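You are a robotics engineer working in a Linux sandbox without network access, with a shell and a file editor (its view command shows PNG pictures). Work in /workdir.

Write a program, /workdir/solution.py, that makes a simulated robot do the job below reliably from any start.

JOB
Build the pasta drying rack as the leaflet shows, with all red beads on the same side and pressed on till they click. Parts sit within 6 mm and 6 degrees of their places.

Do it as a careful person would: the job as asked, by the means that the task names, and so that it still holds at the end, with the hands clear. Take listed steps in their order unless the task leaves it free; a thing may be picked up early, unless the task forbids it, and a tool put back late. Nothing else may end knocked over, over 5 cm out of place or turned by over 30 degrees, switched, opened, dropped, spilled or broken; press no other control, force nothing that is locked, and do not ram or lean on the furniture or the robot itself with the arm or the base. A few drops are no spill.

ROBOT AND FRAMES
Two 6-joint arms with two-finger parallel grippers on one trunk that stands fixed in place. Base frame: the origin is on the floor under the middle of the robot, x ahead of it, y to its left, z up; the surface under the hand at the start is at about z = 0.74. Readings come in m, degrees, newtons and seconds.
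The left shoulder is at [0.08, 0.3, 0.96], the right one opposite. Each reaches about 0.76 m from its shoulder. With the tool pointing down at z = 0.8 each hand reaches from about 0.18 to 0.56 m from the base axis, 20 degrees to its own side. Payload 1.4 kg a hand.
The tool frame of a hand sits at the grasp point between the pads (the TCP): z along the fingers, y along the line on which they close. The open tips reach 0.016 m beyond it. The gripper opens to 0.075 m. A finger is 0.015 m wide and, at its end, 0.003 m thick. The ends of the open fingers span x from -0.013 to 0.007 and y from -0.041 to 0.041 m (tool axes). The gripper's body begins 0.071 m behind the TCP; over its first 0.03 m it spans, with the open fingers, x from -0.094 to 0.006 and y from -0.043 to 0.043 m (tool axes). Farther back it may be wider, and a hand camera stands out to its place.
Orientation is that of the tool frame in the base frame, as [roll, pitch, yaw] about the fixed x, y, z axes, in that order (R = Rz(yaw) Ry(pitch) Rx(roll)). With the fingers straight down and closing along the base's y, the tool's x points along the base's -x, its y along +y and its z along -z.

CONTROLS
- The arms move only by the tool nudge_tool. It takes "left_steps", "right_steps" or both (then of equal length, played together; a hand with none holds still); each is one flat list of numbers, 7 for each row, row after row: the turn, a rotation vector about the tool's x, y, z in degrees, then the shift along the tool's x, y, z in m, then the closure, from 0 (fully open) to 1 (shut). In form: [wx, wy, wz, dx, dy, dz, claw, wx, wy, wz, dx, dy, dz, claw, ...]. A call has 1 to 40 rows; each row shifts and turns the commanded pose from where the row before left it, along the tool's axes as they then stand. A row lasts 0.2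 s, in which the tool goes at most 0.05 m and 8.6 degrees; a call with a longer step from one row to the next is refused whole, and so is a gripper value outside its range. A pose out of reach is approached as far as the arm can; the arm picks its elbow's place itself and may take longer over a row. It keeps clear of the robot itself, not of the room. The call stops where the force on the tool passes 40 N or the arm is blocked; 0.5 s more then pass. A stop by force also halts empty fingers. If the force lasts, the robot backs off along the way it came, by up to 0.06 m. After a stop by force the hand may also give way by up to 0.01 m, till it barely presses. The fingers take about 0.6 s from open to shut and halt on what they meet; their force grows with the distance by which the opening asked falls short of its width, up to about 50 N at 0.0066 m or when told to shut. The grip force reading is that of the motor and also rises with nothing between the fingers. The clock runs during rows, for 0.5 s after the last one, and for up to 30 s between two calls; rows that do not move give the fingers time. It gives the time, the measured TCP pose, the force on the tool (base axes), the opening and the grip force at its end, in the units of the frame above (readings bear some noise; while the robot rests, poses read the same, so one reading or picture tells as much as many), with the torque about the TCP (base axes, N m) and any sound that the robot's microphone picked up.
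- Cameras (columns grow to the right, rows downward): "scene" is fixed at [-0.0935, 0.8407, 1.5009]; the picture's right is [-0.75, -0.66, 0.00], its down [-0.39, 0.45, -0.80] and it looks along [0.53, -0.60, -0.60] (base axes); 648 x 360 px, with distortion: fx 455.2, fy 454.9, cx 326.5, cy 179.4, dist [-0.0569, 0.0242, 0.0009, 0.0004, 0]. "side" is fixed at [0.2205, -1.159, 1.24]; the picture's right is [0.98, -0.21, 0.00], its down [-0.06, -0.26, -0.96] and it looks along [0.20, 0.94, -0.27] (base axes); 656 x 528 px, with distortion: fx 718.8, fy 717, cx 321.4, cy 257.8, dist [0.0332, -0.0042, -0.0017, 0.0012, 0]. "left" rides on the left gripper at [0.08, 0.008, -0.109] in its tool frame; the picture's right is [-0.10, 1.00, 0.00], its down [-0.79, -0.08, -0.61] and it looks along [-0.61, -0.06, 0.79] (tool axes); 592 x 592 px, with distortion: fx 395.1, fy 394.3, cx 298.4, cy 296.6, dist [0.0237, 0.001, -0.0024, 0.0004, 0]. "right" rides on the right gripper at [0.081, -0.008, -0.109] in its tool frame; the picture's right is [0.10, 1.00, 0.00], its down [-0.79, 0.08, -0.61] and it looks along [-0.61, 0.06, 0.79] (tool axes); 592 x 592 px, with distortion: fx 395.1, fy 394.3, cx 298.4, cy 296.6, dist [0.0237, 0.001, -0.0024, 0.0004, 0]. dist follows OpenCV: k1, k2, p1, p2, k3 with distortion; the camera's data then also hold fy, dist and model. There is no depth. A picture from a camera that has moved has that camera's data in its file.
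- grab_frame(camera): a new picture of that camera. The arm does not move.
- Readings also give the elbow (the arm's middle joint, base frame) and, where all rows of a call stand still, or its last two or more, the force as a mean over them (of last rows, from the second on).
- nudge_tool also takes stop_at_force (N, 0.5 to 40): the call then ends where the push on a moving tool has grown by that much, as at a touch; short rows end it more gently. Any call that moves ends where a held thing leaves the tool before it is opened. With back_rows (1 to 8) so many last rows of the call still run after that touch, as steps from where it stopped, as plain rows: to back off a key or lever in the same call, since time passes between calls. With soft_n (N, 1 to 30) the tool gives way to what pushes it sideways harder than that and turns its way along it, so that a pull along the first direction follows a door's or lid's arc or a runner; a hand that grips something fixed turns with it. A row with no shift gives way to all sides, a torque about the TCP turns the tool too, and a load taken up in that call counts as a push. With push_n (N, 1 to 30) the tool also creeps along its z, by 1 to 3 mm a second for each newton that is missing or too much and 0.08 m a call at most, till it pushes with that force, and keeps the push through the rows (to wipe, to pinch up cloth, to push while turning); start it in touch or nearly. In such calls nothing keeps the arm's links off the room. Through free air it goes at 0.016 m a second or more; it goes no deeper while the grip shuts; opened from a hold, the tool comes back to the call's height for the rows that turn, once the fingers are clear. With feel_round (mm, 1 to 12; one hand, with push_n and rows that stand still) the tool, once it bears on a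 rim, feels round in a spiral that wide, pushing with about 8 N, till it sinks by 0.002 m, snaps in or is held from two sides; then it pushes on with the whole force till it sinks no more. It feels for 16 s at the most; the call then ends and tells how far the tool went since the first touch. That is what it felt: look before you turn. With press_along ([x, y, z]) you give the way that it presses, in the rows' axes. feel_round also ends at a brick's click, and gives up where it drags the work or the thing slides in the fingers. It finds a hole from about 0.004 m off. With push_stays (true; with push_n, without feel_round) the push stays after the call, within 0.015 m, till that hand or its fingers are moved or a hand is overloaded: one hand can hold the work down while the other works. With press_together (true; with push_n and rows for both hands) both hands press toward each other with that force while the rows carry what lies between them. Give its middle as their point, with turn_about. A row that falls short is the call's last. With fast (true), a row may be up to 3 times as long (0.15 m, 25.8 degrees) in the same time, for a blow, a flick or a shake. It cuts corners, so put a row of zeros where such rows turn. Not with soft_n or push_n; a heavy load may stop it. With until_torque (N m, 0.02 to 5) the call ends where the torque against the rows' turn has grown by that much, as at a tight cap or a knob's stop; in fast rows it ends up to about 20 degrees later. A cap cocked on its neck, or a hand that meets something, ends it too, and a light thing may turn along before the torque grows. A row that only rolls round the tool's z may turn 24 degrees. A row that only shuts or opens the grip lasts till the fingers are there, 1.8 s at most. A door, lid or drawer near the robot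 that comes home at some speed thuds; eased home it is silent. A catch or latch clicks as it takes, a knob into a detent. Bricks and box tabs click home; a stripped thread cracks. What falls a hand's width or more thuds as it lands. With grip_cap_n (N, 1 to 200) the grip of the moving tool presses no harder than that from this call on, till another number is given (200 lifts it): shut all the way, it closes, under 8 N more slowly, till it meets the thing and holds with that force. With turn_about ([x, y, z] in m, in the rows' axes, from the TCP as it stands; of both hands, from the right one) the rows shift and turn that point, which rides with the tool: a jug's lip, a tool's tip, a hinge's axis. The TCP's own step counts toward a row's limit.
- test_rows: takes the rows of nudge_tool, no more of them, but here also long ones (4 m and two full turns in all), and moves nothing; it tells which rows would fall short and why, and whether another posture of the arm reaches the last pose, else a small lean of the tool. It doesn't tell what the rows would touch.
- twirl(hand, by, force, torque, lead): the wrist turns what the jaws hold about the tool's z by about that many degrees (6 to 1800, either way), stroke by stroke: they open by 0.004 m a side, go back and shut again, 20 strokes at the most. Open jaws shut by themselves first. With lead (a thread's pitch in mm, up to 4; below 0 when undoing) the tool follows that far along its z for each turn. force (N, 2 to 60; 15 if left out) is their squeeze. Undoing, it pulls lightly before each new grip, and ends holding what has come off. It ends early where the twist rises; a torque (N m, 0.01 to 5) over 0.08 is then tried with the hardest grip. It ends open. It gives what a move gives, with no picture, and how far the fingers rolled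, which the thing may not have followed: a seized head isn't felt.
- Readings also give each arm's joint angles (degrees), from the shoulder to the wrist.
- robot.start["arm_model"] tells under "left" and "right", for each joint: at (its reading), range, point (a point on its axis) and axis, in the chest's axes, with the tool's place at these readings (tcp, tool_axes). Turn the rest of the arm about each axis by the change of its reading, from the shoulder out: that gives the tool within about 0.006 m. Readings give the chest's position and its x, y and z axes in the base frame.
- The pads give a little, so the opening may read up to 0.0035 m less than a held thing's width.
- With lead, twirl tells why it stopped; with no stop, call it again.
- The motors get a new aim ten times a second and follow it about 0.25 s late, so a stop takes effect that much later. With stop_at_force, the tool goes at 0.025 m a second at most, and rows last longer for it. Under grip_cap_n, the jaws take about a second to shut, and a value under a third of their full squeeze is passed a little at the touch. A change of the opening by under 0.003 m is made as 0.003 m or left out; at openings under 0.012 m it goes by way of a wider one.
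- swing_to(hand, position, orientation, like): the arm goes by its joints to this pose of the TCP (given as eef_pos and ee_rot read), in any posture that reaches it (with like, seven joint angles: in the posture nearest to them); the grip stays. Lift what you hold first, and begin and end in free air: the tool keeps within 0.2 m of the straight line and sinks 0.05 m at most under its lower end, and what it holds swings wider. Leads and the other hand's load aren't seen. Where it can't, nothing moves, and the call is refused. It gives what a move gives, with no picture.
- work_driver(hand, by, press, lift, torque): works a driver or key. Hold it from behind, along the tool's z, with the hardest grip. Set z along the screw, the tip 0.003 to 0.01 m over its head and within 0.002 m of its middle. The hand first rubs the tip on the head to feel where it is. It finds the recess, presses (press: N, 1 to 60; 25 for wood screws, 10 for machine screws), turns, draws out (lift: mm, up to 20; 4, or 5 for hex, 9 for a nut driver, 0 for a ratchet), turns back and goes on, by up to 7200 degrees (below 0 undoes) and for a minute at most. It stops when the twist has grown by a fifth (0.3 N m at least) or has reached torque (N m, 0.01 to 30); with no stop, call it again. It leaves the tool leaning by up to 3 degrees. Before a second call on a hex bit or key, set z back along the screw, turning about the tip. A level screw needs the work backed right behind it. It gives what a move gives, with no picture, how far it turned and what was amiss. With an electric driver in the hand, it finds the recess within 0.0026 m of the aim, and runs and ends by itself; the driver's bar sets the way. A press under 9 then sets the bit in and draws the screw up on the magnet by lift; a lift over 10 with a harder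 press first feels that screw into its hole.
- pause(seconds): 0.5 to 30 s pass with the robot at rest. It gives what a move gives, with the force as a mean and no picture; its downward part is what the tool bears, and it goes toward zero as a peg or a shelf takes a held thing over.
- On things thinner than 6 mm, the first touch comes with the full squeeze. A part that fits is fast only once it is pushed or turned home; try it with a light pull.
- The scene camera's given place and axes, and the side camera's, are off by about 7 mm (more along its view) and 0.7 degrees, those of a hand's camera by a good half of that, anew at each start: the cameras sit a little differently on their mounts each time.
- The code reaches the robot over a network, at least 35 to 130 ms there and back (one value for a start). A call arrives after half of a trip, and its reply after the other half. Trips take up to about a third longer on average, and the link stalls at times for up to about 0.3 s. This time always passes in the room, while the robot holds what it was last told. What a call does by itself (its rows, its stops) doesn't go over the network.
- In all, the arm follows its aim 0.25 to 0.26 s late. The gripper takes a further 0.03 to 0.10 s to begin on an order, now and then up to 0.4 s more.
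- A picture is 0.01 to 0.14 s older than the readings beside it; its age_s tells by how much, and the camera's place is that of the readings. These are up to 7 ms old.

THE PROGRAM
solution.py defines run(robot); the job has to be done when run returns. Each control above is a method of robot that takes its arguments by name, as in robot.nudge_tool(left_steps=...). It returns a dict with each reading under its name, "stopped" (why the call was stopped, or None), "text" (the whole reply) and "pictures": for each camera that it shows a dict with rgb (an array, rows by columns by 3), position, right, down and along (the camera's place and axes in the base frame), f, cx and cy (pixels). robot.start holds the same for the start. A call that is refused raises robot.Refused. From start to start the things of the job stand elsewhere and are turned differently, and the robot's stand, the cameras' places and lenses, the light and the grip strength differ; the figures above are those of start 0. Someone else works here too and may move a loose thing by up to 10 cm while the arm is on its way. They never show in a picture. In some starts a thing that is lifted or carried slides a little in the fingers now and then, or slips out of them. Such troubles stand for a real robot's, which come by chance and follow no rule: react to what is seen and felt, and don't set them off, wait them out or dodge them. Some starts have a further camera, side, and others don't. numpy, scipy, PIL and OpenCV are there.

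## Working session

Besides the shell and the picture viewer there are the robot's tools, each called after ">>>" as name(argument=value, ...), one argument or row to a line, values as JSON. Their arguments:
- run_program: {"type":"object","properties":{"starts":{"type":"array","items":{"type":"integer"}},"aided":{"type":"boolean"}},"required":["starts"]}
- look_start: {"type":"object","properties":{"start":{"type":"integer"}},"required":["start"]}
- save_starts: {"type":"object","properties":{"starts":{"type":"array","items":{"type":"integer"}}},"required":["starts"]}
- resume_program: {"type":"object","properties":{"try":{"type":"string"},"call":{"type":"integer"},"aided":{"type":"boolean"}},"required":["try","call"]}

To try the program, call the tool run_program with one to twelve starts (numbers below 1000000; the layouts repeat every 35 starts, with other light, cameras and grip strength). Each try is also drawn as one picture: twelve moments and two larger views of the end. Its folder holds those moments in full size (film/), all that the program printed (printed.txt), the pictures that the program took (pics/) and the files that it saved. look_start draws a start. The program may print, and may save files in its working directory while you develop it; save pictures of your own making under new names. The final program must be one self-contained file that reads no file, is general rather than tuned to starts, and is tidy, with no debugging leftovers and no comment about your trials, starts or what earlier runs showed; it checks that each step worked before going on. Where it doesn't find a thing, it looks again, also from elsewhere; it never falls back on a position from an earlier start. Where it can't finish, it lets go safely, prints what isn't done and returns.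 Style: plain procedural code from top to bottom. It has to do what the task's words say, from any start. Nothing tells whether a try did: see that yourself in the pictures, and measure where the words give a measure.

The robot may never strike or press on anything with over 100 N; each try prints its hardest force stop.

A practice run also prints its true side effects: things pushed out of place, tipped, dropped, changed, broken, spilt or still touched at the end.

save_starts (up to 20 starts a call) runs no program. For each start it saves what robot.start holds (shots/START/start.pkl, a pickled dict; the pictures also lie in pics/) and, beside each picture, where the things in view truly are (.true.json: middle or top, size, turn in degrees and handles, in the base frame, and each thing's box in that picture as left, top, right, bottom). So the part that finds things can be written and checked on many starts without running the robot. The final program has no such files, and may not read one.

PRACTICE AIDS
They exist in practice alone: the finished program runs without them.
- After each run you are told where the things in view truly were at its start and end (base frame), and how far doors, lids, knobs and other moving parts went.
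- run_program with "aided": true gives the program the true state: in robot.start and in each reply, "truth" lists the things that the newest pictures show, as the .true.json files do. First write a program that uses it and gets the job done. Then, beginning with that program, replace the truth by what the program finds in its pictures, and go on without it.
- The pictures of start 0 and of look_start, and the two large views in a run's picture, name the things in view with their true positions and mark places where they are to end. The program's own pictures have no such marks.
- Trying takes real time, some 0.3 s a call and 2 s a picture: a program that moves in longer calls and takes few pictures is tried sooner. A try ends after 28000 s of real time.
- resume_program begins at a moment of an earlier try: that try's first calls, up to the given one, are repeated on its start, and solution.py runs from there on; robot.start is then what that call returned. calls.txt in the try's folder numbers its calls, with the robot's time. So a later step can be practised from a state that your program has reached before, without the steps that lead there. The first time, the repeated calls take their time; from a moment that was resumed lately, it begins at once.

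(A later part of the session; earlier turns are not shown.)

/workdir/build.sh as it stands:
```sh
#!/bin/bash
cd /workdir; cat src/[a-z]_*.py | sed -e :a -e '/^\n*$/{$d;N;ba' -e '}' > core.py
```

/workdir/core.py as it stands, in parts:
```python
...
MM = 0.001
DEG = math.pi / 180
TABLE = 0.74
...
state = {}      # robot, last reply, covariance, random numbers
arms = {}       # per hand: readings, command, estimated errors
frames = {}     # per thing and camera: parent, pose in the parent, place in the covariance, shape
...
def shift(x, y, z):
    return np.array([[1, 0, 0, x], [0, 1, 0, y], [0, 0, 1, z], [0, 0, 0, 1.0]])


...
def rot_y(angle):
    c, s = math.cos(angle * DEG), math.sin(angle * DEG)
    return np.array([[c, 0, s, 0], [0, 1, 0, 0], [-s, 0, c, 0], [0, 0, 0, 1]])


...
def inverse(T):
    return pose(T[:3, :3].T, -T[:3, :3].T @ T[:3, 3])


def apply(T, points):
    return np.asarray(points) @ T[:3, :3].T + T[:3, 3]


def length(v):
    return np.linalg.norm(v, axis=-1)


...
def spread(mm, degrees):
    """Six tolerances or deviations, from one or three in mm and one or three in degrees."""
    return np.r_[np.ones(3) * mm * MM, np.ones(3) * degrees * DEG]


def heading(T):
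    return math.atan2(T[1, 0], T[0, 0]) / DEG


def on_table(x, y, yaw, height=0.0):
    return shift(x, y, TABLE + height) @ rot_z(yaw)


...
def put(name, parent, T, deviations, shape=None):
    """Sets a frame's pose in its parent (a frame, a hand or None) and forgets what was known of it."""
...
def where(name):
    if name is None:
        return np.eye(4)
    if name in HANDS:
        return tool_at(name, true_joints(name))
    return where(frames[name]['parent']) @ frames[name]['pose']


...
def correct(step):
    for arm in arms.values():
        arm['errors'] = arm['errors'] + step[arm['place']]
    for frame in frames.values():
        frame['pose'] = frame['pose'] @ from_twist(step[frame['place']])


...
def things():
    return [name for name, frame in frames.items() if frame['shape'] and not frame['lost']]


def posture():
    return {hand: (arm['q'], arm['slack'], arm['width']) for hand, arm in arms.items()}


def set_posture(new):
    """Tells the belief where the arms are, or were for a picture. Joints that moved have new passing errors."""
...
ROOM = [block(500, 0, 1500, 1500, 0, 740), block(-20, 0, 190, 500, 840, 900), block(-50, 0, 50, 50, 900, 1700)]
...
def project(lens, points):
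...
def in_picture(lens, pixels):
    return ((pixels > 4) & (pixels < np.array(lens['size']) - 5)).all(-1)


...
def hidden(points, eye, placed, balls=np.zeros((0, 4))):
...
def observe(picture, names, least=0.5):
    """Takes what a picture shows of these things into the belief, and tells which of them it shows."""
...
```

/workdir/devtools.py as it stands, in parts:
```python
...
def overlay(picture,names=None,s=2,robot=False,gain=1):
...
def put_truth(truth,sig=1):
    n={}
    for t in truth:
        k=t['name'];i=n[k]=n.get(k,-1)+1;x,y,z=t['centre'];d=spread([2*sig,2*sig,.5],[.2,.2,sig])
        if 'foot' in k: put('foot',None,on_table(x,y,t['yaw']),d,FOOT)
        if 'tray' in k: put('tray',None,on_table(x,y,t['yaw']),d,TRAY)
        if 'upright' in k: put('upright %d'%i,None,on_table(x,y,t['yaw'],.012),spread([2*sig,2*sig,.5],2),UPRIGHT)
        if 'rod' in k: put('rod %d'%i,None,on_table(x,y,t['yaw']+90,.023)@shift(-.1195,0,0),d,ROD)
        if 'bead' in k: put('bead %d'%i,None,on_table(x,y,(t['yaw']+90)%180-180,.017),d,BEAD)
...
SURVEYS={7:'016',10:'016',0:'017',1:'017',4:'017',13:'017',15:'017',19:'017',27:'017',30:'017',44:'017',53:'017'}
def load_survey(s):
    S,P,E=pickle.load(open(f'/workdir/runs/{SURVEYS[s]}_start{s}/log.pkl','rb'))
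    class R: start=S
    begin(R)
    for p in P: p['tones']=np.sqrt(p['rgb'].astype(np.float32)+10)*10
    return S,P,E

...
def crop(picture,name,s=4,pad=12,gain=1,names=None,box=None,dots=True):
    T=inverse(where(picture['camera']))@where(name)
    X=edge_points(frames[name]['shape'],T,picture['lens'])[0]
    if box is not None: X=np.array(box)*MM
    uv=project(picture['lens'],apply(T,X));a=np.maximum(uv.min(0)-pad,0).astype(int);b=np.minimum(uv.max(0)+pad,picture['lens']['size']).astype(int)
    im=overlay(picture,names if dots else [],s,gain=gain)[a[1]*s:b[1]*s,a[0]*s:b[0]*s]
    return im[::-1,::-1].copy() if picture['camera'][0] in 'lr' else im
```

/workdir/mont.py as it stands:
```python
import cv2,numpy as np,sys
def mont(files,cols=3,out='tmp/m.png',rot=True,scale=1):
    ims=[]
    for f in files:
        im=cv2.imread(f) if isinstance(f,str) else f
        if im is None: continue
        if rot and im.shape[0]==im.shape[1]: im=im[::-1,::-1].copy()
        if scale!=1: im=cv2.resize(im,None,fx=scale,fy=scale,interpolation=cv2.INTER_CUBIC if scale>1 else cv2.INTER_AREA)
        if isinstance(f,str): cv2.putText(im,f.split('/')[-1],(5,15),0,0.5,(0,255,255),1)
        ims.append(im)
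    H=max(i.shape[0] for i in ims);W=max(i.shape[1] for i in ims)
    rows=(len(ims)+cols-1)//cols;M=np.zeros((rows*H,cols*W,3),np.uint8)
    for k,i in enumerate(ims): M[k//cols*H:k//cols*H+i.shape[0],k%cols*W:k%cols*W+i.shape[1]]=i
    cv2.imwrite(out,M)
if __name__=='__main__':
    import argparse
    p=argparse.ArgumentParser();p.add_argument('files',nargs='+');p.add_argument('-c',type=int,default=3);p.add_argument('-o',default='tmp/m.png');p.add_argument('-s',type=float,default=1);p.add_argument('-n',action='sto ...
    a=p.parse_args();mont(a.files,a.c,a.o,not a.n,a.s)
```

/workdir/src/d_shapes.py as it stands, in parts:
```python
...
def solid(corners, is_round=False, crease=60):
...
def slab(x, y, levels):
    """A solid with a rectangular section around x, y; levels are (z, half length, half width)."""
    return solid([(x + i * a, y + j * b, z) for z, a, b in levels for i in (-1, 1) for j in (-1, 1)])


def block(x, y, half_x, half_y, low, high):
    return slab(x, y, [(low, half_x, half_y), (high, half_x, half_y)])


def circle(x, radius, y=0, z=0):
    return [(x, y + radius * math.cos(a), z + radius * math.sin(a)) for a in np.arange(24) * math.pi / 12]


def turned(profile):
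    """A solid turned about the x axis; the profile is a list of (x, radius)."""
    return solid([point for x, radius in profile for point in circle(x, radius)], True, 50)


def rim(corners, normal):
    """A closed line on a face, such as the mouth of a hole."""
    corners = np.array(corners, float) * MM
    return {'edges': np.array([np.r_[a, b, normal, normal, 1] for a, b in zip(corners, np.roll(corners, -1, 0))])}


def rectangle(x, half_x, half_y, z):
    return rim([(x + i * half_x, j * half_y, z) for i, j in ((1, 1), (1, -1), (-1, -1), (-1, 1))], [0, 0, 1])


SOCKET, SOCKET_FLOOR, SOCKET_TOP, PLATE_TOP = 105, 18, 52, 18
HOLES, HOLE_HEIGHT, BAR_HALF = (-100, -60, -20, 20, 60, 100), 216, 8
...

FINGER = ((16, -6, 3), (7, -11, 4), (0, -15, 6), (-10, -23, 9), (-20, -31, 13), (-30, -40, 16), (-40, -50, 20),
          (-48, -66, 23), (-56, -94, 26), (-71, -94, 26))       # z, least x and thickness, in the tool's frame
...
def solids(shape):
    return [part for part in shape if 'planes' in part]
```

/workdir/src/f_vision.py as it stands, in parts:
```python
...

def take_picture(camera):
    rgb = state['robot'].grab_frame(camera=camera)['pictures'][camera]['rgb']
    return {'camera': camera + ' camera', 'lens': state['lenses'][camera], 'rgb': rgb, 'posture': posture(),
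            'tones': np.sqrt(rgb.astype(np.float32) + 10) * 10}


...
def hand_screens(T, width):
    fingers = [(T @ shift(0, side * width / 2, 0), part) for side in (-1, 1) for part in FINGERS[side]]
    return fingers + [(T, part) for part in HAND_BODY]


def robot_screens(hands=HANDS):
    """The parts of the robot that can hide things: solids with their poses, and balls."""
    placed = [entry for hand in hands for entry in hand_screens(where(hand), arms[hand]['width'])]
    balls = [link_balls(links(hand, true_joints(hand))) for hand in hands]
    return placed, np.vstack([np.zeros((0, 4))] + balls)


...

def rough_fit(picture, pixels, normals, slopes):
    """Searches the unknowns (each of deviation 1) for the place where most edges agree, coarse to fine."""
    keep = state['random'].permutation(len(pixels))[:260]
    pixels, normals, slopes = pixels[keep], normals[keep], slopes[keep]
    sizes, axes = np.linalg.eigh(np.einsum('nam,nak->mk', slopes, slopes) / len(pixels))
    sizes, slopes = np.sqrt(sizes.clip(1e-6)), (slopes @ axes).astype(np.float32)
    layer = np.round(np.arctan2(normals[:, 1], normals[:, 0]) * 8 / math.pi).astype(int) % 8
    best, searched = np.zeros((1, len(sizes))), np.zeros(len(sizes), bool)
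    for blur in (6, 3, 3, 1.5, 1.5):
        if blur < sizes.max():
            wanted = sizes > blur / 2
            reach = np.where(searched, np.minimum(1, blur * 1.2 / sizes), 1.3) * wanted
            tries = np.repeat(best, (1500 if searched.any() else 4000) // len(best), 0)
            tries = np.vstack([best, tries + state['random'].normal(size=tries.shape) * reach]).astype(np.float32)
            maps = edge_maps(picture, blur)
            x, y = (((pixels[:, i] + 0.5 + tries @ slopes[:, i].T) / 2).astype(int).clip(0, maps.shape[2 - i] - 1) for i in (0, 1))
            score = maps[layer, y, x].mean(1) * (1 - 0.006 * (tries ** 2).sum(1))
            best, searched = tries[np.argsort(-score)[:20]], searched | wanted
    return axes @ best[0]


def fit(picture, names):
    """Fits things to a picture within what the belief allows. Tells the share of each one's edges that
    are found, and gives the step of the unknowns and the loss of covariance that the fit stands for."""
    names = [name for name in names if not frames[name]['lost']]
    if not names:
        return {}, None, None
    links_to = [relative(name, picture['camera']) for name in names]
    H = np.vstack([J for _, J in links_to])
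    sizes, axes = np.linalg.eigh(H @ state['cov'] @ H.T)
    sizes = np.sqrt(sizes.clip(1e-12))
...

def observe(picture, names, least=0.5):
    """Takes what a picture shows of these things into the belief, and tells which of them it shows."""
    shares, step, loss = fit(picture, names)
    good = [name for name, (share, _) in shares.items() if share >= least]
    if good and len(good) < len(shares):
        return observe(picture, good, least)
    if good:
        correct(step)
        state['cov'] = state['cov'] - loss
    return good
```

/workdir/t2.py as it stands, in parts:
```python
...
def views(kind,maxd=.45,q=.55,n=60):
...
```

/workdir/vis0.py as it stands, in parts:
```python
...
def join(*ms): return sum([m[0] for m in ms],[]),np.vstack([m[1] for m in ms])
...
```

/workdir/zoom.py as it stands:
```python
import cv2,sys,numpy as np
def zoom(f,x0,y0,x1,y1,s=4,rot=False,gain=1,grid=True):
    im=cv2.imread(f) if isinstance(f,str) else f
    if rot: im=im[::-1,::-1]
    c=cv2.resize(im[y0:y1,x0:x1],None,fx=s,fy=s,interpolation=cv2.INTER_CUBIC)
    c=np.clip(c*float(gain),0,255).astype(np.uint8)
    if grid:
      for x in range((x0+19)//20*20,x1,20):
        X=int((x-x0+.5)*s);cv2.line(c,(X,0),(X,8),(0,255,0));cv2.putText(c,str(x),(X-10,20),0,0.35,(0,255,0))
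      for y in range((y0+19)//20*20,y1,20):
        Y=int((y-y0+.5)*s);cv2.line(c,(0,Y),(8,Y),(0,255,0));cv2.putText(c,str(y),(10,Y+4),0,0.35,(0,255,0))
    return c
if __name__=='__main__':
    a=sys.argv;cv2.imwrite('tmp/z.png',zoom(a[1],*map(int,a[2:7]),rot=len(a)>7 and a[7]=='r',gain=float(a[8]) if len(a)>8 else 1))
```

View /workdir/tmp/m.png

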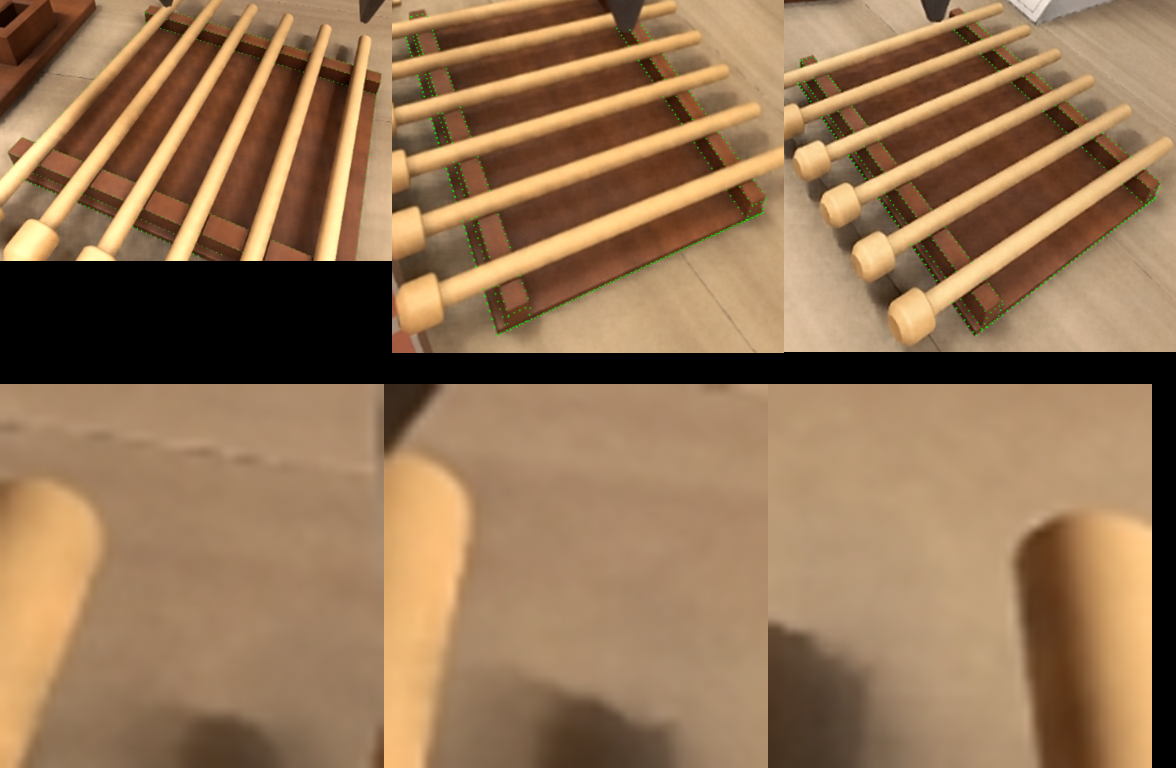

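```bash
cd /workdir && python - <<'EOF'
s=open('src/d_shapes.py').read()
a=s.index("SOCKET, SOCKET_FLOOR");b=s.index("FINGER = (")
s=s[:a]+'''SOCKET, SOCKET_TOP, PLATE_TOP = 105, 52, 18
HOLES, HOLE_HEIGHT, BAR_HALF = (-100, -60, -20, 20, 60, 100), 215, 8
ROD_TIP, HEAD_HALF, BEAD_HALF = 250, 10, 10.5

FOOT = [slab(0, 0, [(0, 134.3, 73.7), (16.8, 134.3, 73.7), (PLATE_TOP, 133.1, 72.5)])]
FOOT += [block(x, 0, 19.3, 26.2, PLATE_TOP, SOCKET_TOP) for x in (-SOCKET, SOCKET)]
FOOT += [rectangle(x, 10, 16.7, SOCKET_TOP) for x in (-SOCKET, SOCKET)]
UPRIGHT = [block(0, 0, 7.8, 14.8, 0, 200.2), block(0, 0, BAR_HALF, 118, 200.2, 229.8)]
UPRIGHT += [rim(circle(side * BAR_HALF, 6.5, y, HOLE_HEIGHT), [side, 0, 0]) for y in HOLES for side in (-1, 1)]
ROD = [turned([(-HEAD_HALF, 6.8), (-5.5, 11.4), (9.3, 11.4), (HEAD_HALF, 10.7)]),
       turned([(HEAD_HALF, 5.9), (ROD_TIP - 1.2, 5.9), (ROD_TIP - 0.2, 4.9)])]
BEAD = [turned([(-10.3, 7), (-5.6, 11.4), (9.9, 11.4), (BEAD_HALF, 10.8)]), rim(circle(10, 6.2), [1, 0, 0])]
TRAY = [solid([(i * (72 + 6 * math.cos(a)), j * (49 + 6 * math.sin(a)), z)
               for i in (-1, 1) for j in (-1, 1) for a in np.arange(4) * math.pi / 6 for z in (0, 18)])]
HOLDER = [block(0, 0, 61.8, 59.7, 0, 11.5)] + [block(x, 0, 16.8, 23.6, 11.5, 36) for x in (-32, 32)]
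CRADLE = [block(0, 0, 90.5, 120.5, 0, 4)] + [block(x, 0, 6, 120.5, 4, 20) for x in (-80, 80)]
STRIP = [block(0, 0, 160, 16, 0, 5)]

'''+s[b:]
open('src/d_shapes.py','w').write(s)
s=open('devtools.py').read()
s=s.replace("shift(-.1195,0,0)","shift(-.12,0,0)")
open('devtools.py','w').write(s)
EOF
./build.sh; cat > t.py <<'EOF'
from bundle import *
V=pickle.load(open('tmp/views.pkl','rb'))
SH={'foot':FOOT,'upri':UPRIGHT,'rod ':ROD,'bead':BEAD,'tray':TRAY,'hold':HOLDER,'crad':CRADLE}
PT={'table':[('foot',(x,y,0)) for x in(-160,0,160) for y in(-95,95)]+[('cradle',(x,y,0)) for x in(-60,0,60) for y in(-140,140)]+[('holder',(x,y,0)) for x in(-90,90) for y in(-90,90)],
 'foot':[('foot',(x,y,18.5)) for x in(-60,0,60) for y in(-50,0,50)],'post':[('upright %d'%i,(x*8.5,y*15.5,z)) for i in(0,1) for x,y in((1,0),(-1,0),(0,1),(0,-1)) for z in(60,100,140)],
 'rod':[('rod %d'%i,(x,0,6.3)) for i in range(6) for x in(60,120,180)],'cradle':[('cradle',(x,y,5)) for x in(-30,30) for y in(-80,-40,0,40,80)],'bead':[('bead %d'%i,(0,0,12)) for i in range(6)],
 'tray':[('tray',(x,y,18.5)) for x in(-30,0,30) for y in(-15,15)],'holder':[('holder',(x,y,12.5)) for x in(-40,0,40) for y in(-45,45)]}
R={k:[] for k in PT};TB=[]
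for v in V:
    if v['q']<.7: continue
    scr=v['robot']+[(U,s) for m,U in v['poses'].items() for s in solids(SH[m[:4]])];L=np.log(cv2.blur(v['p']['rgb'],(3,3)).astype(np.float32)+10);F=np.stack([L[...,1],L[...,0]-L[...,1],L[...,2]-L[...,1]],-1);c={}
    for k,pts in PT.items():
        X=np.array([apply(v['poses'][n],np.array(p)*MM) for n,p in pts if n in v['poses']]).reshape(-1,3)
        if not len(X): c[k]=[];continue
        uv=project(v['p']['lens'],X);ok=in_picture(v['p']['lens'],uv)&~hidden(X,np.zeros(3),scr);c[k]=F[uv[ok,1].round().astype(int),uv[ok,0].round().astype(int)]
    if len(c['table'])<5: continue
    t=np.median(c['table'],0);TB.append(t)
    for k in c: R[k]+=[x-t for x in c[k]]
print('table abs',np.percentile(TB,[2,50,98],0).T.round(2).tolist())
for k in R: print(k,len(R[k]),np.percentile(R[k],[5,25,50,75,95],0).T.round(2).tolist())
EOF
python t.py
```

```text
table abs [[4.94, 5.09, 5.36], [0.09, 0.15, 0.23], [-0.31, -0.23, -0.17]]
table 619 [[-0.25, -0.06, 0.0, 0.06, 0.22], [-0.02, -0.01, 0.0, 0.01, 0.04], [-0.03, -0.01, 0.0, 0.01, 0.03]]
foot 427 [[-0.76, -0.62, -0.55, -0.47, -0.37], [0.26, 0.3, 0.32, 0.34, 0.36], [-0.25, -0.21, -0.18, -0.14, -0.09]]
post 334 [[-1.49, -1.21, -1.0, -0.78, -0.34], [0.09, 0.25, 0.34, 0.38, 0.43], [-0.32, -0.26, -0.21, -0.13, -0.0]]
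rod 813 [[-0.38, -0.04, 0.11, 0.19, 0.27], [-0.02, 0.04, 0.06, 0.08, 0.13], [-0.19, -0.16, -0.14, -0.12, -0.09]]
cradle 326 [[-1.1, -0.95, -0.87, -0.8, -0.66], [0.23, 0.28, 0.3, 0.32, 0.35], [-0.26, -0.19, -0.15, -0.11, -0.06]]
bead 204 [[-1.01, -0.76, -0.57, -0.38, -0.0], [0.32, 0.59, 0.76, 0.88, 0.96], [-0.03, 0.03, 0.07, 0.12, 0.16]]
tray 104 [[-0.42, -0.28, -0.16, 0.0, 0.14], [-0.12, -0.1, -0.09, -0.05, -0.01], [0.18, 0.19, 0.2, 0.21, 0.23]]
holder 172 [[-0.26, -0.04, 0.12, 0.24, 0.4], [-0.15, 0.02, 0.06, 0.08, 0.12], [-0.22, -0.18, -0.15, -0.13, -0.0]]
```

```bash
cd /workdir && python -c "
from bundle import *
from zoom import zoom;from mont import mont
V={v['tag']:v for v in pickle.load(open('tmp/views.pkl','rb'))}
S,P,E=load_survey(0)
mont([zoom(V[0,8]['p']['rgb'][:,:,::-1],170,100,430,340,3),zoom(P[16]['rgb'][:,:,::-1],130,20,390,260,3),zoom(P[17]['rgb'][:,:,::-1],380,150,640,390,3)],3,'tmp/m.png',False,.8)"
```

```text
(no output)
```

View /workdir/tmp/m.png

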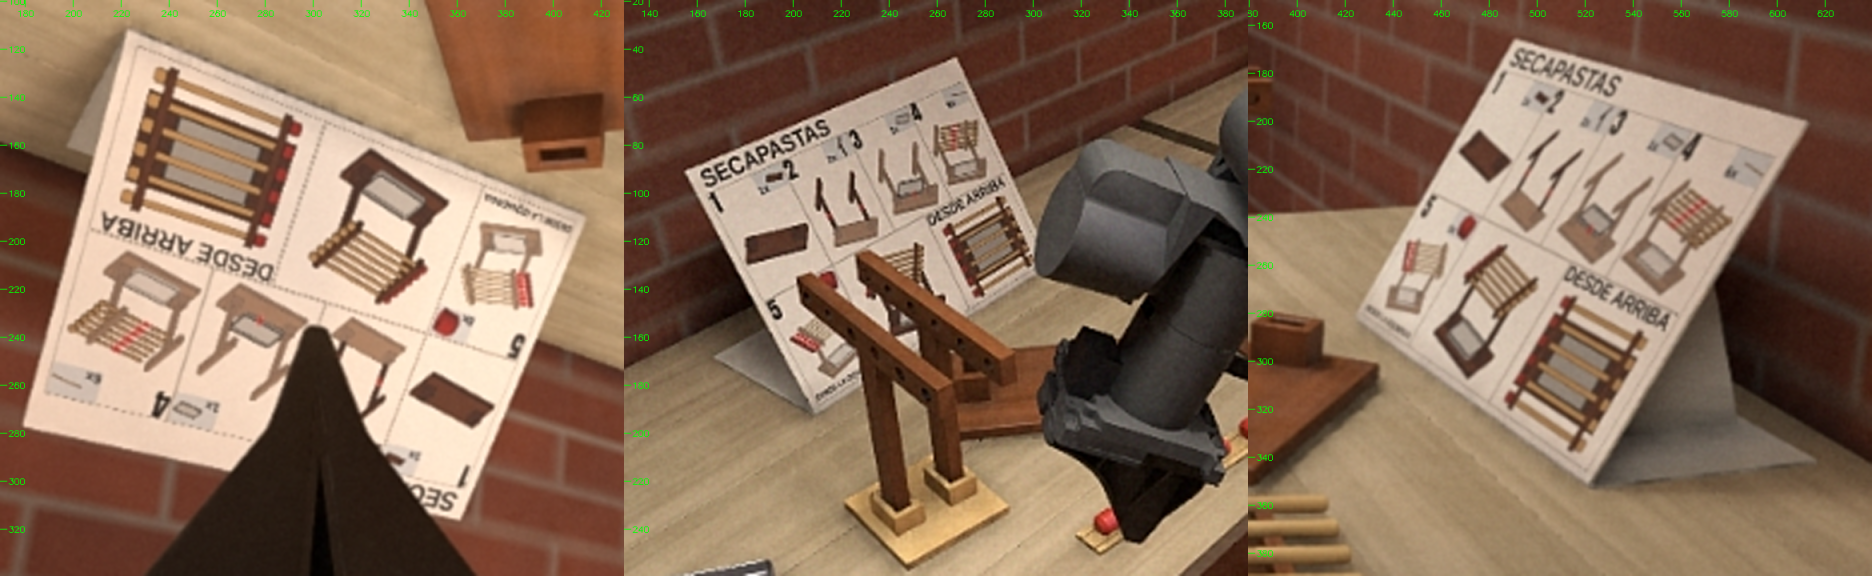

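```bash
cd /workdir && cat > t.py <<'EOF'
from bundle import *
from scipy.optimize import least_squares
V={v['tag']:v for v in pickle.load(open('tmp/views.pkl','rb'))}
S,P,E=load_survey(0);put_truth(E,.3)
cams={'r':(V[0,8]['poses']['foot']@inverse(where('foot')),V[0,8]['p']['lens'])}
for k,c in((16,'scene'),(17,'side')):
    set_posture(P[k]['posture']);print(observe(P[k],things()));cams[c]=(inverse(where(c+' camera')),P[k]['lens'])
obs={'BR':{'r':(223.3,112.5),'side':(523.3,351.7)},'BL':{'r':(414.2,189.6),'scene':(209.2,192.1),'side':(425.4,284.2)},'TR':{'r':(179.6,277.9),'scene':(267.9,44.2),'side':(613.8,200.8)},'TL':{'r':(361.7,316.7),'scene':(155.8,91.3),'side':(491.3,165.8)}}
X={}
for n,o in obs.items():
    r=least_squares(lambda x:np.concatenate([project(cams[c][1],apply(cams[c][0],x))-np.array(u)+.5 for c,u in o.items()]),[.7,0,.8]);X[n]=r.x;print(n,r.x*1000,r.fun)
r=least_squares(lambda x:project(cams['side'][1],apply(cams['side'][0],np.r_[x,.741]))-(616,341.6),[.8,0]);print('back',r.x*1000)
print(length(X['BR']-X['BL']),length(X['TR']-X['TL']),length(X['TR']-X['BR']),length(X['TL']-X['BL']),length((X['TR']-X['BR'])[:2]),length((X['TL']-X['BL'])[:2]))
EOF
python t.py
```

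```text
['foot', 'tray', 'upright 0', 'upright 1', 'rod 0', 'rod 1', 'rod 3', 'rod 4', 'rod 5', 'bead 0', 'bead 5']
['foot', 'tray', 'upright 0', 'upright 1', 'rod 0', 'rod 1', 'rod 2', 'rod 3', 'rod 4', 'rod 5', 'bead 3', 'bead 4', 'bead 5']
BR [812.84 -91.71 742.23] [-0.15  0.42 -0.26  0.42]
BL [783.15 326.04 741.45] [-0.85 -0.08  0.15  1.12 -0.28 -0.83]
TR [ 961.9   -82.38 1004.02] [-0.45  0.15 -0.66 -0.48 -0.45  0.44]
TL [ 929.94  334.95 1005.78] [-0.55  0.21 -0.36 -0.33 -0.63  0.54]
back [1001.81  -80.3 ]
0.4188015158230976 0.41855142699031606 0.3014003925813744 0.3024871188808534 0.14935249898124148 0.1470606586636207
```

```bash
cd /workdir && python - <<'EOF'
s=open('src/d_shapes.py').read()
s=s.replace("STRIP = [block(0, 0, 160, 16, 0, 5)]\n","STRIP = [block(0, 0, 160, 16, 0, 5)]\nLEAFLET = [block(0.5, 0, 0.5, 209.5, 2, 301)]\n")
open('src/d_shapes.py','w').write(s)
s=open('src/f_vision.py').read()
s=s.replace('''def take_picture(camera):
    rgb = state['robot'].grab_frame(camera=camera)['pictures'][camera]['rgb']
    return''','''def take_picture(camera, reply=None):
    rgb = (reply or state['robot'].grab_frame(camera=camera))['pictures'][camera]['rgb']
    return''')
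s=s.replace("def rough_fit(picture, pixels, normals, slopes):","def rough_fit(picture, pixels, normals, slopes, within):")
s=s.replace("        if blur < sizes.max():\n","        if blur < min(sizes.max(), within):\n")
s=s.replace("np.minimum(1, blur * 1.2 / sizes), 1.3) * wanted","np.minimum(1, blur * 1.2 / sizes), np.minimum(1.3, within / sizes)) * wanted")
s=s.replace("def fit(picture, names):","def fit(picture, names, within=100):")
s=s.replace("rough_fit(picture, pixels, normals, slopes)\n","rough_fit(picture, pixels, normals, slopes, within)\n")
s=s.replace("def observe(picture, names, least=0.5):","def observe(picture, names, least=0.5, within=100):").replace("fit(picture, names)\n    good","fit(picture, names, within)\n    good").replace("observe(picture, good, least)","observe(picture, good, least, within)")
open('src/f_vision.py','w').write(s)
EOF
cat > src/i_finding.py <<'EOF'
# ---------------------------------------------------------------- finding things by their colours
# A pattern is a list of groups of points (mm) that should have a colour, or should not. Its first
# point is the one that is put on pixels of that colour.

COLOURS = {'table': (0, 0, 0.05, 0.06), 'dark': (0.32, -0.18, 0.1, 0.1), 'light': (0.06, -0.15, 0.07, 0.06),
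           'red': (0.8, 0.07, 0.25, 0.16), 'pale': (-0.09, 0.19, 0.08, 0.08)}   # against the table's, and deviations
LEAN = rot_y(29.5)


def grid(xs, ys, zs):
    return list(itertools.product(xs, ys, zs))


def ring(half_x, half_y, z):
    return (grid(np.linspace(-0.8, 0.8, 5) * half_x, (-half_y, half_y), [z])
            + grid((-half_x, half_x), np.linspace(-0.8, 0.8, 4) * half_y, [z]))


BEAD_PLACES = (27, -27, 81, -81, 135, -135)
PATTERNS = {
    'foot': [('dark', True, [(0, 0, 18)] + ring(127, 67, 18)), ('dark', True, grid((-60, -20, 20, 60), (-35, 0, 35), [18])),
             ('dark', False, ring(155, 92, 12))],
    'cradle': [('light', True, grid((0, -55, 55), (20, -20, 60, -60, 100, -100), [23])),
               ('dark', True, grid((-80, -30, 30, 80), (-80, -40, 0, 40, 80), [16])),
               ('light', True, grid([-127], [y + side for y in HOLES for side in (-7, 7)], [27]) + grid([112], HOLES, [23])),
               ('dark', False, ring(115, 140, 10))],
    'holder': [('dark', True, grid((32, -32), [0], range(50, 200, 20))),
               ('dark', True, grid((32, -32), (-110, -80, -40, 40, 80, 110), [215])),
               ('light', True, ring(52, 50, 12) + grid((32, -32), (-20, 20), [24])), ('dark', False, ring(80, 80, 0))],
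    'strip': [('red', True, grid(BEAD_PLACES, [0], [17])), ('red', False, grid(range(-162, 163, 54), (-10, 10), [10]))],
    'tray': [('pale', True, [(0, 0, 10)] + ring(66, 43, 10)), ('table', True, ring(95, 72, 10))],
    'leaflet': [('pale', True, apply(LEAN, grid([0], (0, -200, -140, -70, 70, 140, 200), (8, 292))
                                     + grid([0], (-202, 202), (50, 100, 150, 200, 250)))),
                ('pale', False, apply(LEAN, grid([0], (-180, -90, 0, 90, 180), (-15, 315))
                                      + grid([0], (-225, 225), (150, 200, 250))))]}


def colour_maps(picture):
    """For each colour: how well each pixel agrees with it, or -1 where it is hidden."""
    logs = np.log(cv2.blur(picture['rgb'], (3, 3)).astype(np.float32) + 10)
    chroma, table = logs[..., ::2] - logs[..., 1:2], np.array([0.15, -0.23])
    some = chroma[::4, ::4].reshape(-1, 2)
    for width in (0.06, 0.04, 0.03, 0.02):
        weight = np.exp(-(length(some - table) / width) ** 2 / 2) + 1e-9
        table = np.clip(weight @ some / weight.sum(), [0.07, -0.33], [0.25, -0.15])
    lens, camera = picture['lens'], where(picture['camera'])
    x, y = np.meshgrid(*(np.arange(4, size, 8.0) for size in lens['size']))
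    rays = np.stack([(x - lens['cx']) / lens['f'], (y - lens['cy']) / lens['fy'], 1 + 0 * x], -1).reshape(-1, 3) @ camera[:3, :3].T
    ends = camera[:3, 3] + rays * ((TABLE + 0.06 - camera[2, 3]) / np.minimum(rays[:, 2:], -0.2))
    mask = hidden(ends, camera[:3, 3], *robot_screens()).reshape(x.shape)
    mask = cv2.resize(mask.astype(np.uint8), lens['size'], interpolation=cv2.INTER_NEAREST) | (picture['rgb'].min(2) > 225)
    mask[[0, -1]] = mask[:, [0, -1]] = 1
    return {name: np.where(mask, -1, np.exp(-length((chroma - table - colour[:2]) / colour[2:]) ** 4 / 4)).astype(np.float32)
            for name, colour in COLOURS.items()}


def best_match(picture, pattern):
    """The score and the pose on the table at which a pattern agrees best with a picture."""
    if 'colours' not in picture:
        picture['colours'] = colour_maps(picture)
    back, lens, random = inverse(where(picture['camera'])), picture['lens'], state['random']
    anchor = np.array(pattern[0][2][0]) * MM

    def values(tries, colour, points):
        cos, sin = np.cos(tries[:, 2:] * DEG), np.sin(tries[:, 2:] * DEG)
        x, y, z = (np.array(points) * MM - anchor).T
        places = np.stack([tries[:, :1] + cos * x - sin * y, tries[:, 1:2] + sin * x + cos * y, TABLE + anchor[2] + z + 0 * cos], -1)
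        pixels = (project(lens, apply(back, places)) + 0.5).astype(int).clip(0, np.array(lens['size']) - 1)
        return picture['colours'][colour][pixels[..., 1], pixels[..., 0]]

    def scores(tries, stride):
        out = 1
        for colour, wanted, points in pattern:
            value = values(tries, colour, points[::stride if len(points) > 8 else 1])
            out = out * np.where(value < 0, 0.3 if wanted else 0.7, value if wanted else 1 - value).mean(1)
        return out

    tries = np.array(grid(np.arange(0.05, 1.0, 0.005), np.arange(-0.8, 0.85, 0.005), [0]))
    tries = random.permutation(tries[values(tries, pattern[0][0], pattern[0][2][:1])[:, 0] > 0.5])[:1200]
    if not len(tries):
        return 0, np.eye(4)
    tries = (tries[:, None] + np.arange(0, 360, 12)[:, None] * [0, 0, 1]).reshape(-1, 3)
    tries[:, 2] += random.uniform(-6, 6, len(tries))
    score = scores(tries, 3)
    for keep, step in ((150, 8), (60, 5), (30, 3), (10, 1.5)):
        tries = np.repeat(tries[np.argsort(-score)[:keep]], 2400 // keep, 0)
        tries[1:] += random.normal(size=(len(tries) - 1, 3)) * step * [MM, MM, 0.6]
        score = scores(tries, 1)
    return score.max(), on_table(*tries[score.argmax()]) @ shift(-anchor[0], -anchor[1], 0)


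RODS, BEADS = (['%s %d' % (kind, i) for i in range(6)] for kind in ('rod', 'bead'))
UPRIGHTS = ['upright 0', 'upright 1']


def put_found(kind, T):
    """Sets a thing on the table with all that lies in it. Tells the names of those with edges to fit."""
    shape = {'foot': FOOT, 'cradle': CRADLE, 'holder': HOLDER, 'strip': STRIP, 'tray': TRAY, 'leaflet': None}[kind]
    put(kind if shape else 'stand', None, T, spread([60, 60, 1 if kind == 'cradle' else 0.3], [0.05, 0.05, 10]), shape)
    if kind == 'cradle':
        for name, y in zip(RODS, HOLES):
            put(name, kind, shift(-127 * MM, y * MM, 23 * MM), spread([2, 0.6, 1], [0, 0.15, 0.25]), ROD)
    if kind == 'holder':
        for name, x in zip(UPRIGHTS, (-32, 32)):
            put(name, kind, shift(x * MM, 0, 12 * MM), spread([1, 1, 0.5], [0.7, 0.7, 2]), UPRIGHT)
    if kind == 'strip':
        for name, x in zip(BEADS, sorted(BEAD_PLACES)):
            put(name, kind, shift(x * MM, 0, 17 * MM), spread([2, 0.7, 0.4], [0, 0.5, 2]), BEAD)
    if kind == 'leaflet':
        put(kind, 'stand', LEAN, spread(2, 1), LEAFLET)
    return [name for name in fitted() if kind in (name, frames[name]['parent'])]


def fitted():
    return [name for name in things() if name != 'strip']


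def find(kind, pictures):
    """Looks for a thing in pictures, the likeliest first, and tells whether its edges bear the find out."""
    now, guesses = posture(), []
    for picture in pictures:
        set_posture(picture['posture'])
        guesses.append(best_match(picture, PATTERNS[kind]) + (picture,))
    found = False
    for score, T, picture in sorted(guesses, key=lambda guess: -guess[0])[:4]:
        if score < 0.3 or found:
            break
        set_posture(picture['posture'])
        names = put_found(kind, T)
        shares = fit(picture, names, 6)[0]
        state.setdefault('dbg', []).append((kind, round(score, 2), round(overall(shares), 2), picture['camera'][:5]))
        found = overall(shares) > 0.55 and observe(picture, names, 0.45, 6)
        for name in names + [kind]:
            frames[name]['lost'] = not found
    set_posture(now)
    return bool(found)
EOF
cat >> src/f_vision.py <<'EOF'
def overall(shares):
    return sum(share * count for share, count in shares.values()) / (sum(count for _, count in shares.values()) + 5)


EOF
./build.sh; cat >> devtools.py <<'EOF'

def versus(truth):
    out={}
    for t in truth:
        k=[w for w in('foot','tray','upright','rod','bead') if w in t['name']][0]
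        off={'foot':(0,0,.026),'tray':(0,0,.009),'upright':(0,0,.115),'rod':(.12,0,0),'bead':(0,0,0)}[k]
        c=[apply(where(n),off)-t['centre'] for n in things() if n.startswith(k)]
        if c: out.setdefault(k,[]).append(min(c,key=length)*1000)
    return ' '.join('%s(%s)'%(k[:4],','.join('%.0f'%x for x in max(v,key=length))) for k,v in out.items())
EOF
cat > t.py <<'EOF'
from devtools import *
import time,sys
for s in map(int,sys.argv[1:]) if sys.argv[1:] else SURVEYS:
    S,P,E=load_survey(s);t=time.time();state['dbg']=[]
    Q=[p for k,p in enumerate(P) if k<len(P)-2 and p['camera'][0]!='l']
    got=[k for k in PATTERNS if find(k,Q)]
    print(s,round(time.time()-t,1),' '.join('%s:%.2f/%.2f/%s'%d for d in state['dbg']));print('   ',versus(E),[round(heading(where(n))) for n in('cradle','strip','leaflet') if n in got],where('leaflet')[:2,3] if 'leaflet' in got else '')
EOF
OMP_NUM_THREADS=1 python t.py
```

```text
7 7.9 foot:0.87/0.75/right cradle:0.62/0.77/right holder:0.53/0.85/right strip:1.00/0.64/right tray:0.89/0.60/scene leaflet:0.81/0.97/right
    foot(-8,14,-0) tray(35,47,-0) upri(-10,10,0) rod(-12,13,-0) bead(-11,10,-0) [-21, -84, 1] [0.76 0.08]
10 7.5 foot:0.88/0.75/right cradle:0.72/0.93/right strip:1.00/0.86/right tray:0.94/0.72/scene leaflet:0.91/0.91/right
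    foot(8,1,-0) tray(22,39,-0) rod(8,-0,0) bead(8,-1,-0) [-2, 91, 5] [0.72 0.26]
0 7.7 foot:0.85/0.79/right cradle:0.76/0.92/right holder:0.66/0.85/scene strip:1.00/0.93/right tray:0.97/0.58/scene leaflet:0.98/0.95/side 
    foot(6,-15,0) tray(18,-0,-0) upri(17,-1,0) rod(-5,-5,0) bead(16,-1,-0) [-10, -98, 4] [0.79 0.11]
1 7.9 foot:0.94/0.84/scene cradle:0.86/0.84/right holder:0.33/0.94/right strip:1.00/0.91/right tray:0.68/0.47/side  tray:0.54/0.47/right tray:0.47/0.52/right tray:0.46/0.53/right leaflet:0.67/0.93/side 
    foot(15,-3,-0) upri(10,-14,0) rod(-6,1,0) bead(6,7,0) [-13, -100, 6] [0.71 0.03]
4 8.2 foot:0.72/0.84/right cradle:0.84/0.87/right holder:0.44/0.72/scene strip:1.00/0.91/right tray:0.99/0.82/scene leaflet:0.93/0.96/scene
    foot(3,5,-0) tray(-3,16,-0) upri(-1,14,-0) rod(4,6,0) bead(-3,4,0) [-2, 87, -5] [0.72 0.07]
13 7.2 foot:0.76/0.87/right cradle:0.71/0.79/right holder:0.45/0.14/side  holder:0.34/0.89/right strip:0.96/0.93/right tray:0.51/0.32/right tray:0.46/0.62/side  leaflet:0.55/0.37/scene leaflet:0.46/0.31/right leaflet:0.45/0.97/right
    foot(10,-3,-0) tray(12,1,0) upri(15,-5,0) rod(8,-5,1) bead(16,0,-0) [-3, -88, -1] [0.79 0.09]
15 7.7 foot:0.85/0.74/right cradle:0.82/0.82/right holder:0.30/0.49/right strip:1.00/0.94/right tray:0.71/0.84/scene leaflet:0.84/0.79/scene
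    foot(11,-7,0) tray(28,-4,-0) rod(7,-13,-0) bead(12,-6,-0) [-25, -98, -1] [0.8  0.01]
19 8.3 foot:0.87/0.86/scene cradle:0.79/0.77/right holder:0.34/0.29/right holder:0.33/0.77/scene strip:1.00/0.83/right tray:0.91/0.75/scene leaflet:0.93/0.89/scene
    foot(-2,0,-0) tray(6,-1,-0) upri(4,-1,-0) rod(-25,14,-0) bead(-12,14,-0) [11, 89, 5] [0.78 0.01]
27 7.5 foot:0.76/0.65/side  cradle:0.61/0.91/right holder:0.51/0.90/right strip:1.00/0.94/right tray:1.00/0.67/side  leaflet:0.89/0.95/scene
    foot(-1,-24,0) tray(-1,-10,-0) upri(5,8,0) rod(14,6,-0) bead(9,5,0) [13, 90, 2] [0.77 0.02]
30 7.8 foot:0.94/0.85/right cradle:0.47/0.59/right holder:0.40/0.86/side  strip:1.00/0.76/right tray:1.00/0.64/side  leaflet:0.51/0.46/right leaflet:0.49/0.49/right leaflet:0.49/0.46/scene leaflet:0.47/0.36/side 
    foot(-3,-13,0) tray(-0,1,-0) upri(-1,2,0) rod(14,31,1) bead(-8,-9,-0) [-47, 46] 
44 7.8 foot:0.82/0.74/right cradle:0.72/0.91/right holder:0.39/0.80/side  strip:0.99/0.00/scene strip:0.99/0.91/side  tray:1.00/0.55/side  leaflet:0.69/0.96/right
    foot(2,-1,0) tray(3,-3,-0) upri(4,-7,0) rod(12,-0,0) bead(5,-10,-0) [2, -87, 2] [0.65 0.18]
53 8.0 foot:0.77/0.76/right cradle:0.75/0.78/right holder:0.31/0.61/side  strip:1.00/0.89/side  tray:0.63/0.32/right tray:0.61/0.77/right leaflet:0.85/0.82/scene
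    foot(-13,5,-0) tray(-10,12,-0) upri(-2,-5,0) rod(-14,-1,0) bead(-5,-28,-0) [-15, 83, -14] [0.67 0.17]
```

```bash
cd /workdir && cat > t2.py <<'EOF'
from devtools import *
from mont import mont
import sys
ims=[]
for a in sys.argv[1:]:
    s,k=map(int,a.split(','));S,P,E=load_survey(s);p=P[k];set_posture(p['posture']);M=colour_maps(p)
    v=np.zeros(p['rgb'].shape)
    for n,c in (('table',(0,90,0)),('dark',(255,60,0)),('light',(0,255,255)),('red',(0,0,255)),('pale',(255,255,255))): v+=M[n].clip(0)[...,None]*c
    v[M['red']<0]=(90,0,90)
    for im in (p['rgb'][:,:,::-1],v.clip(0,255).astype(np.uint8)):
        ims.append(cv2.resize(im[::-1,::-1] if p['camera'][0] in'lr' else im,None,fx=.62,fy=.62,interpolation=cv2.INTER_AREA))
mont(ims,4,'tmp/m.png',False)
EOF
python t2.py 30,0 30,9 10,0 10,8 15,0 15,8
```

```text
(no output)
```

View /workdir/tmp/m.png

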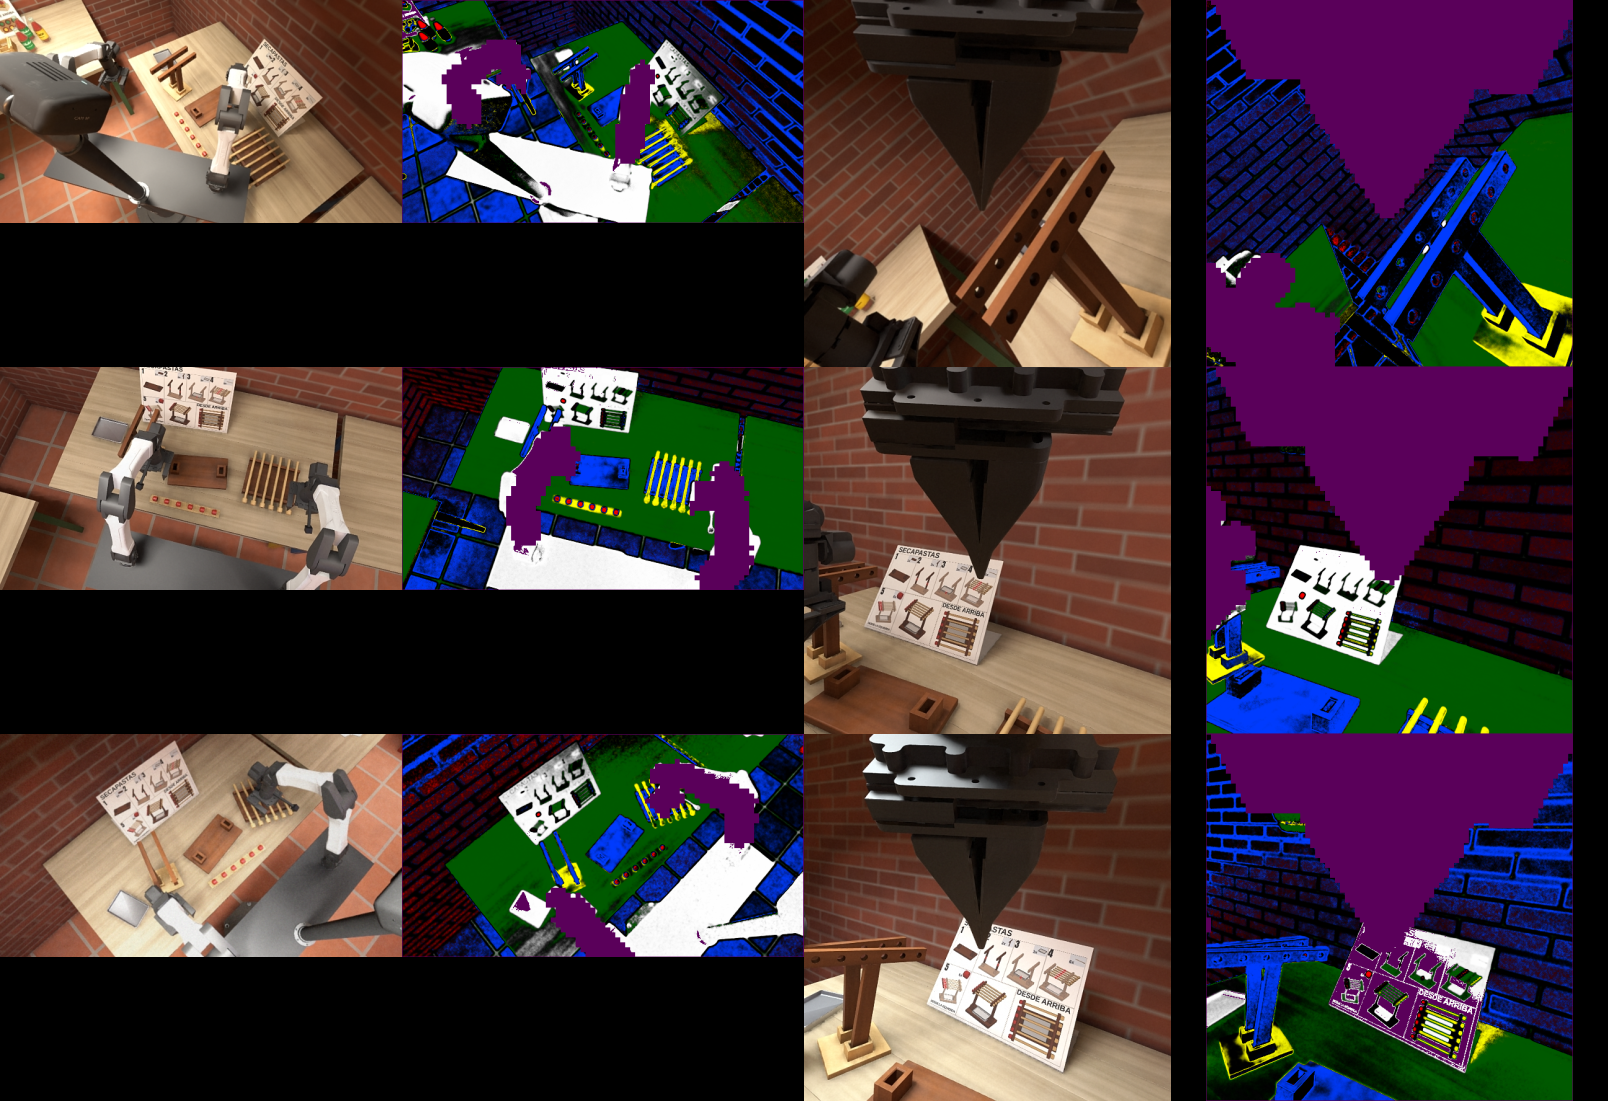

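```bash
cd /workdir && python - <<'EOF'
s=open('src/i_finding.py').read()
a=s.index("COLOURS =");b=s.index("LEAN =")
s=s[:a]+'''COLOURS = {'table': (0, 0, 0.05, 0.07), 'dark': (0.35, -0.22, 0.15, 0.15), 'light': (0.03, -0.19, 0.12, 0.1),
           'red': (0.8, 0.07, 0.27, 0.16), 'pale': (-0.08, 0.19, 0.1, 0.11)}   # against the table's, and deviations
'''+s[b:]
s=s.replace('''    mask = hidden(ends, camera[:3, 3], *robot_screens()).reshape(x.shape)
    mask = cv2.resize(mask.astype(np.uint8), lens['size'], interpolation=cv2.INTER_NEAREST) | (picture['rgb'].min(2) > 225)
''','''    mask = hidden(ends, camera[:3, 3], *robot_screens()).reshape(x.shape)
    mask = cv2.resize(mask.astype(np.uint8), lens['size'], interpolation=cv2.INTER_NEAREST)
''')
open('src/i_finding.py','w').write(s)
s=open('src/f_vision.py').read()
s=s.replace("    placed = [entry for hand in hands for entry in hand_screens(where(hand), arms[hand]['width'])]\n","    placed = [entry for hand in hands for entry in hand_screens(where(hand), arms[hand]['width'])]\n    placed += [(np.eye(4), part) for part in ROOM[1:]]\n")
open('src/f_vision.py','w').write(s)
EOF
./build.sh; cat > t2.py <<'EOF'
from devtools import *
from mont import mont
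ims=[]
for s,k in((30,-2),(15,-2),(0,-1)):
    S,P,E=load_survey(s);put_truth(E,.3);p=P[k];set_posture(p['posture']);observe(p,things());ims.append(overlay(p,s=1,robot=True))
mont(ims,3,'tmp/m.png',False)
ims=[]
for s in(1,13,53,0):
    S,P,E=load_survey(s)
    for k in(12,13):
        p=P[k];set_posture(p['posture']);sc,T=best_match(p,PATTERNS['tray']);put_found('tray',T);sh,st,_=fit(p,['tray'],6)
        if sh: correct(st);im=crop(p,'tray',3);ims.append(cv2.resize(im,None,fx=400/max(im.shape),fy=400/max(im.shape)));print(s,k,round(sc,2),sh)
mont(ims,4,'tmp/z.png',False)
EOF
OMP_NUM_THREADS=1 python t2.py
```

```text
1 12 0.21 {'tray': (np.float64(0.1836734693877551), np.int64(49))}
1 13 0.57 {'tray': (np.float64(0.33783783783783783), np.int64(74))}
13 12 0.54 {'tray': (np.float64(0.7246376811594203), np.int64(69))}
13 13 0.99 {'tray': (np.float64(0.6635514018691588), np.int64(107))}
53 12 0.57 {'tray': (np.float64(0.9746835443037974), np.int64(79))}
53 13 1.0 {'tray': (np.float64(0.6), np.int64(110))}
0 12 0.69 {'tray': (np.float64(0.8395061728395061), np.int64(81))}
0 13 0.99 {'tray': (np.float64(0.8198198198198198), np.int64(111))}
```

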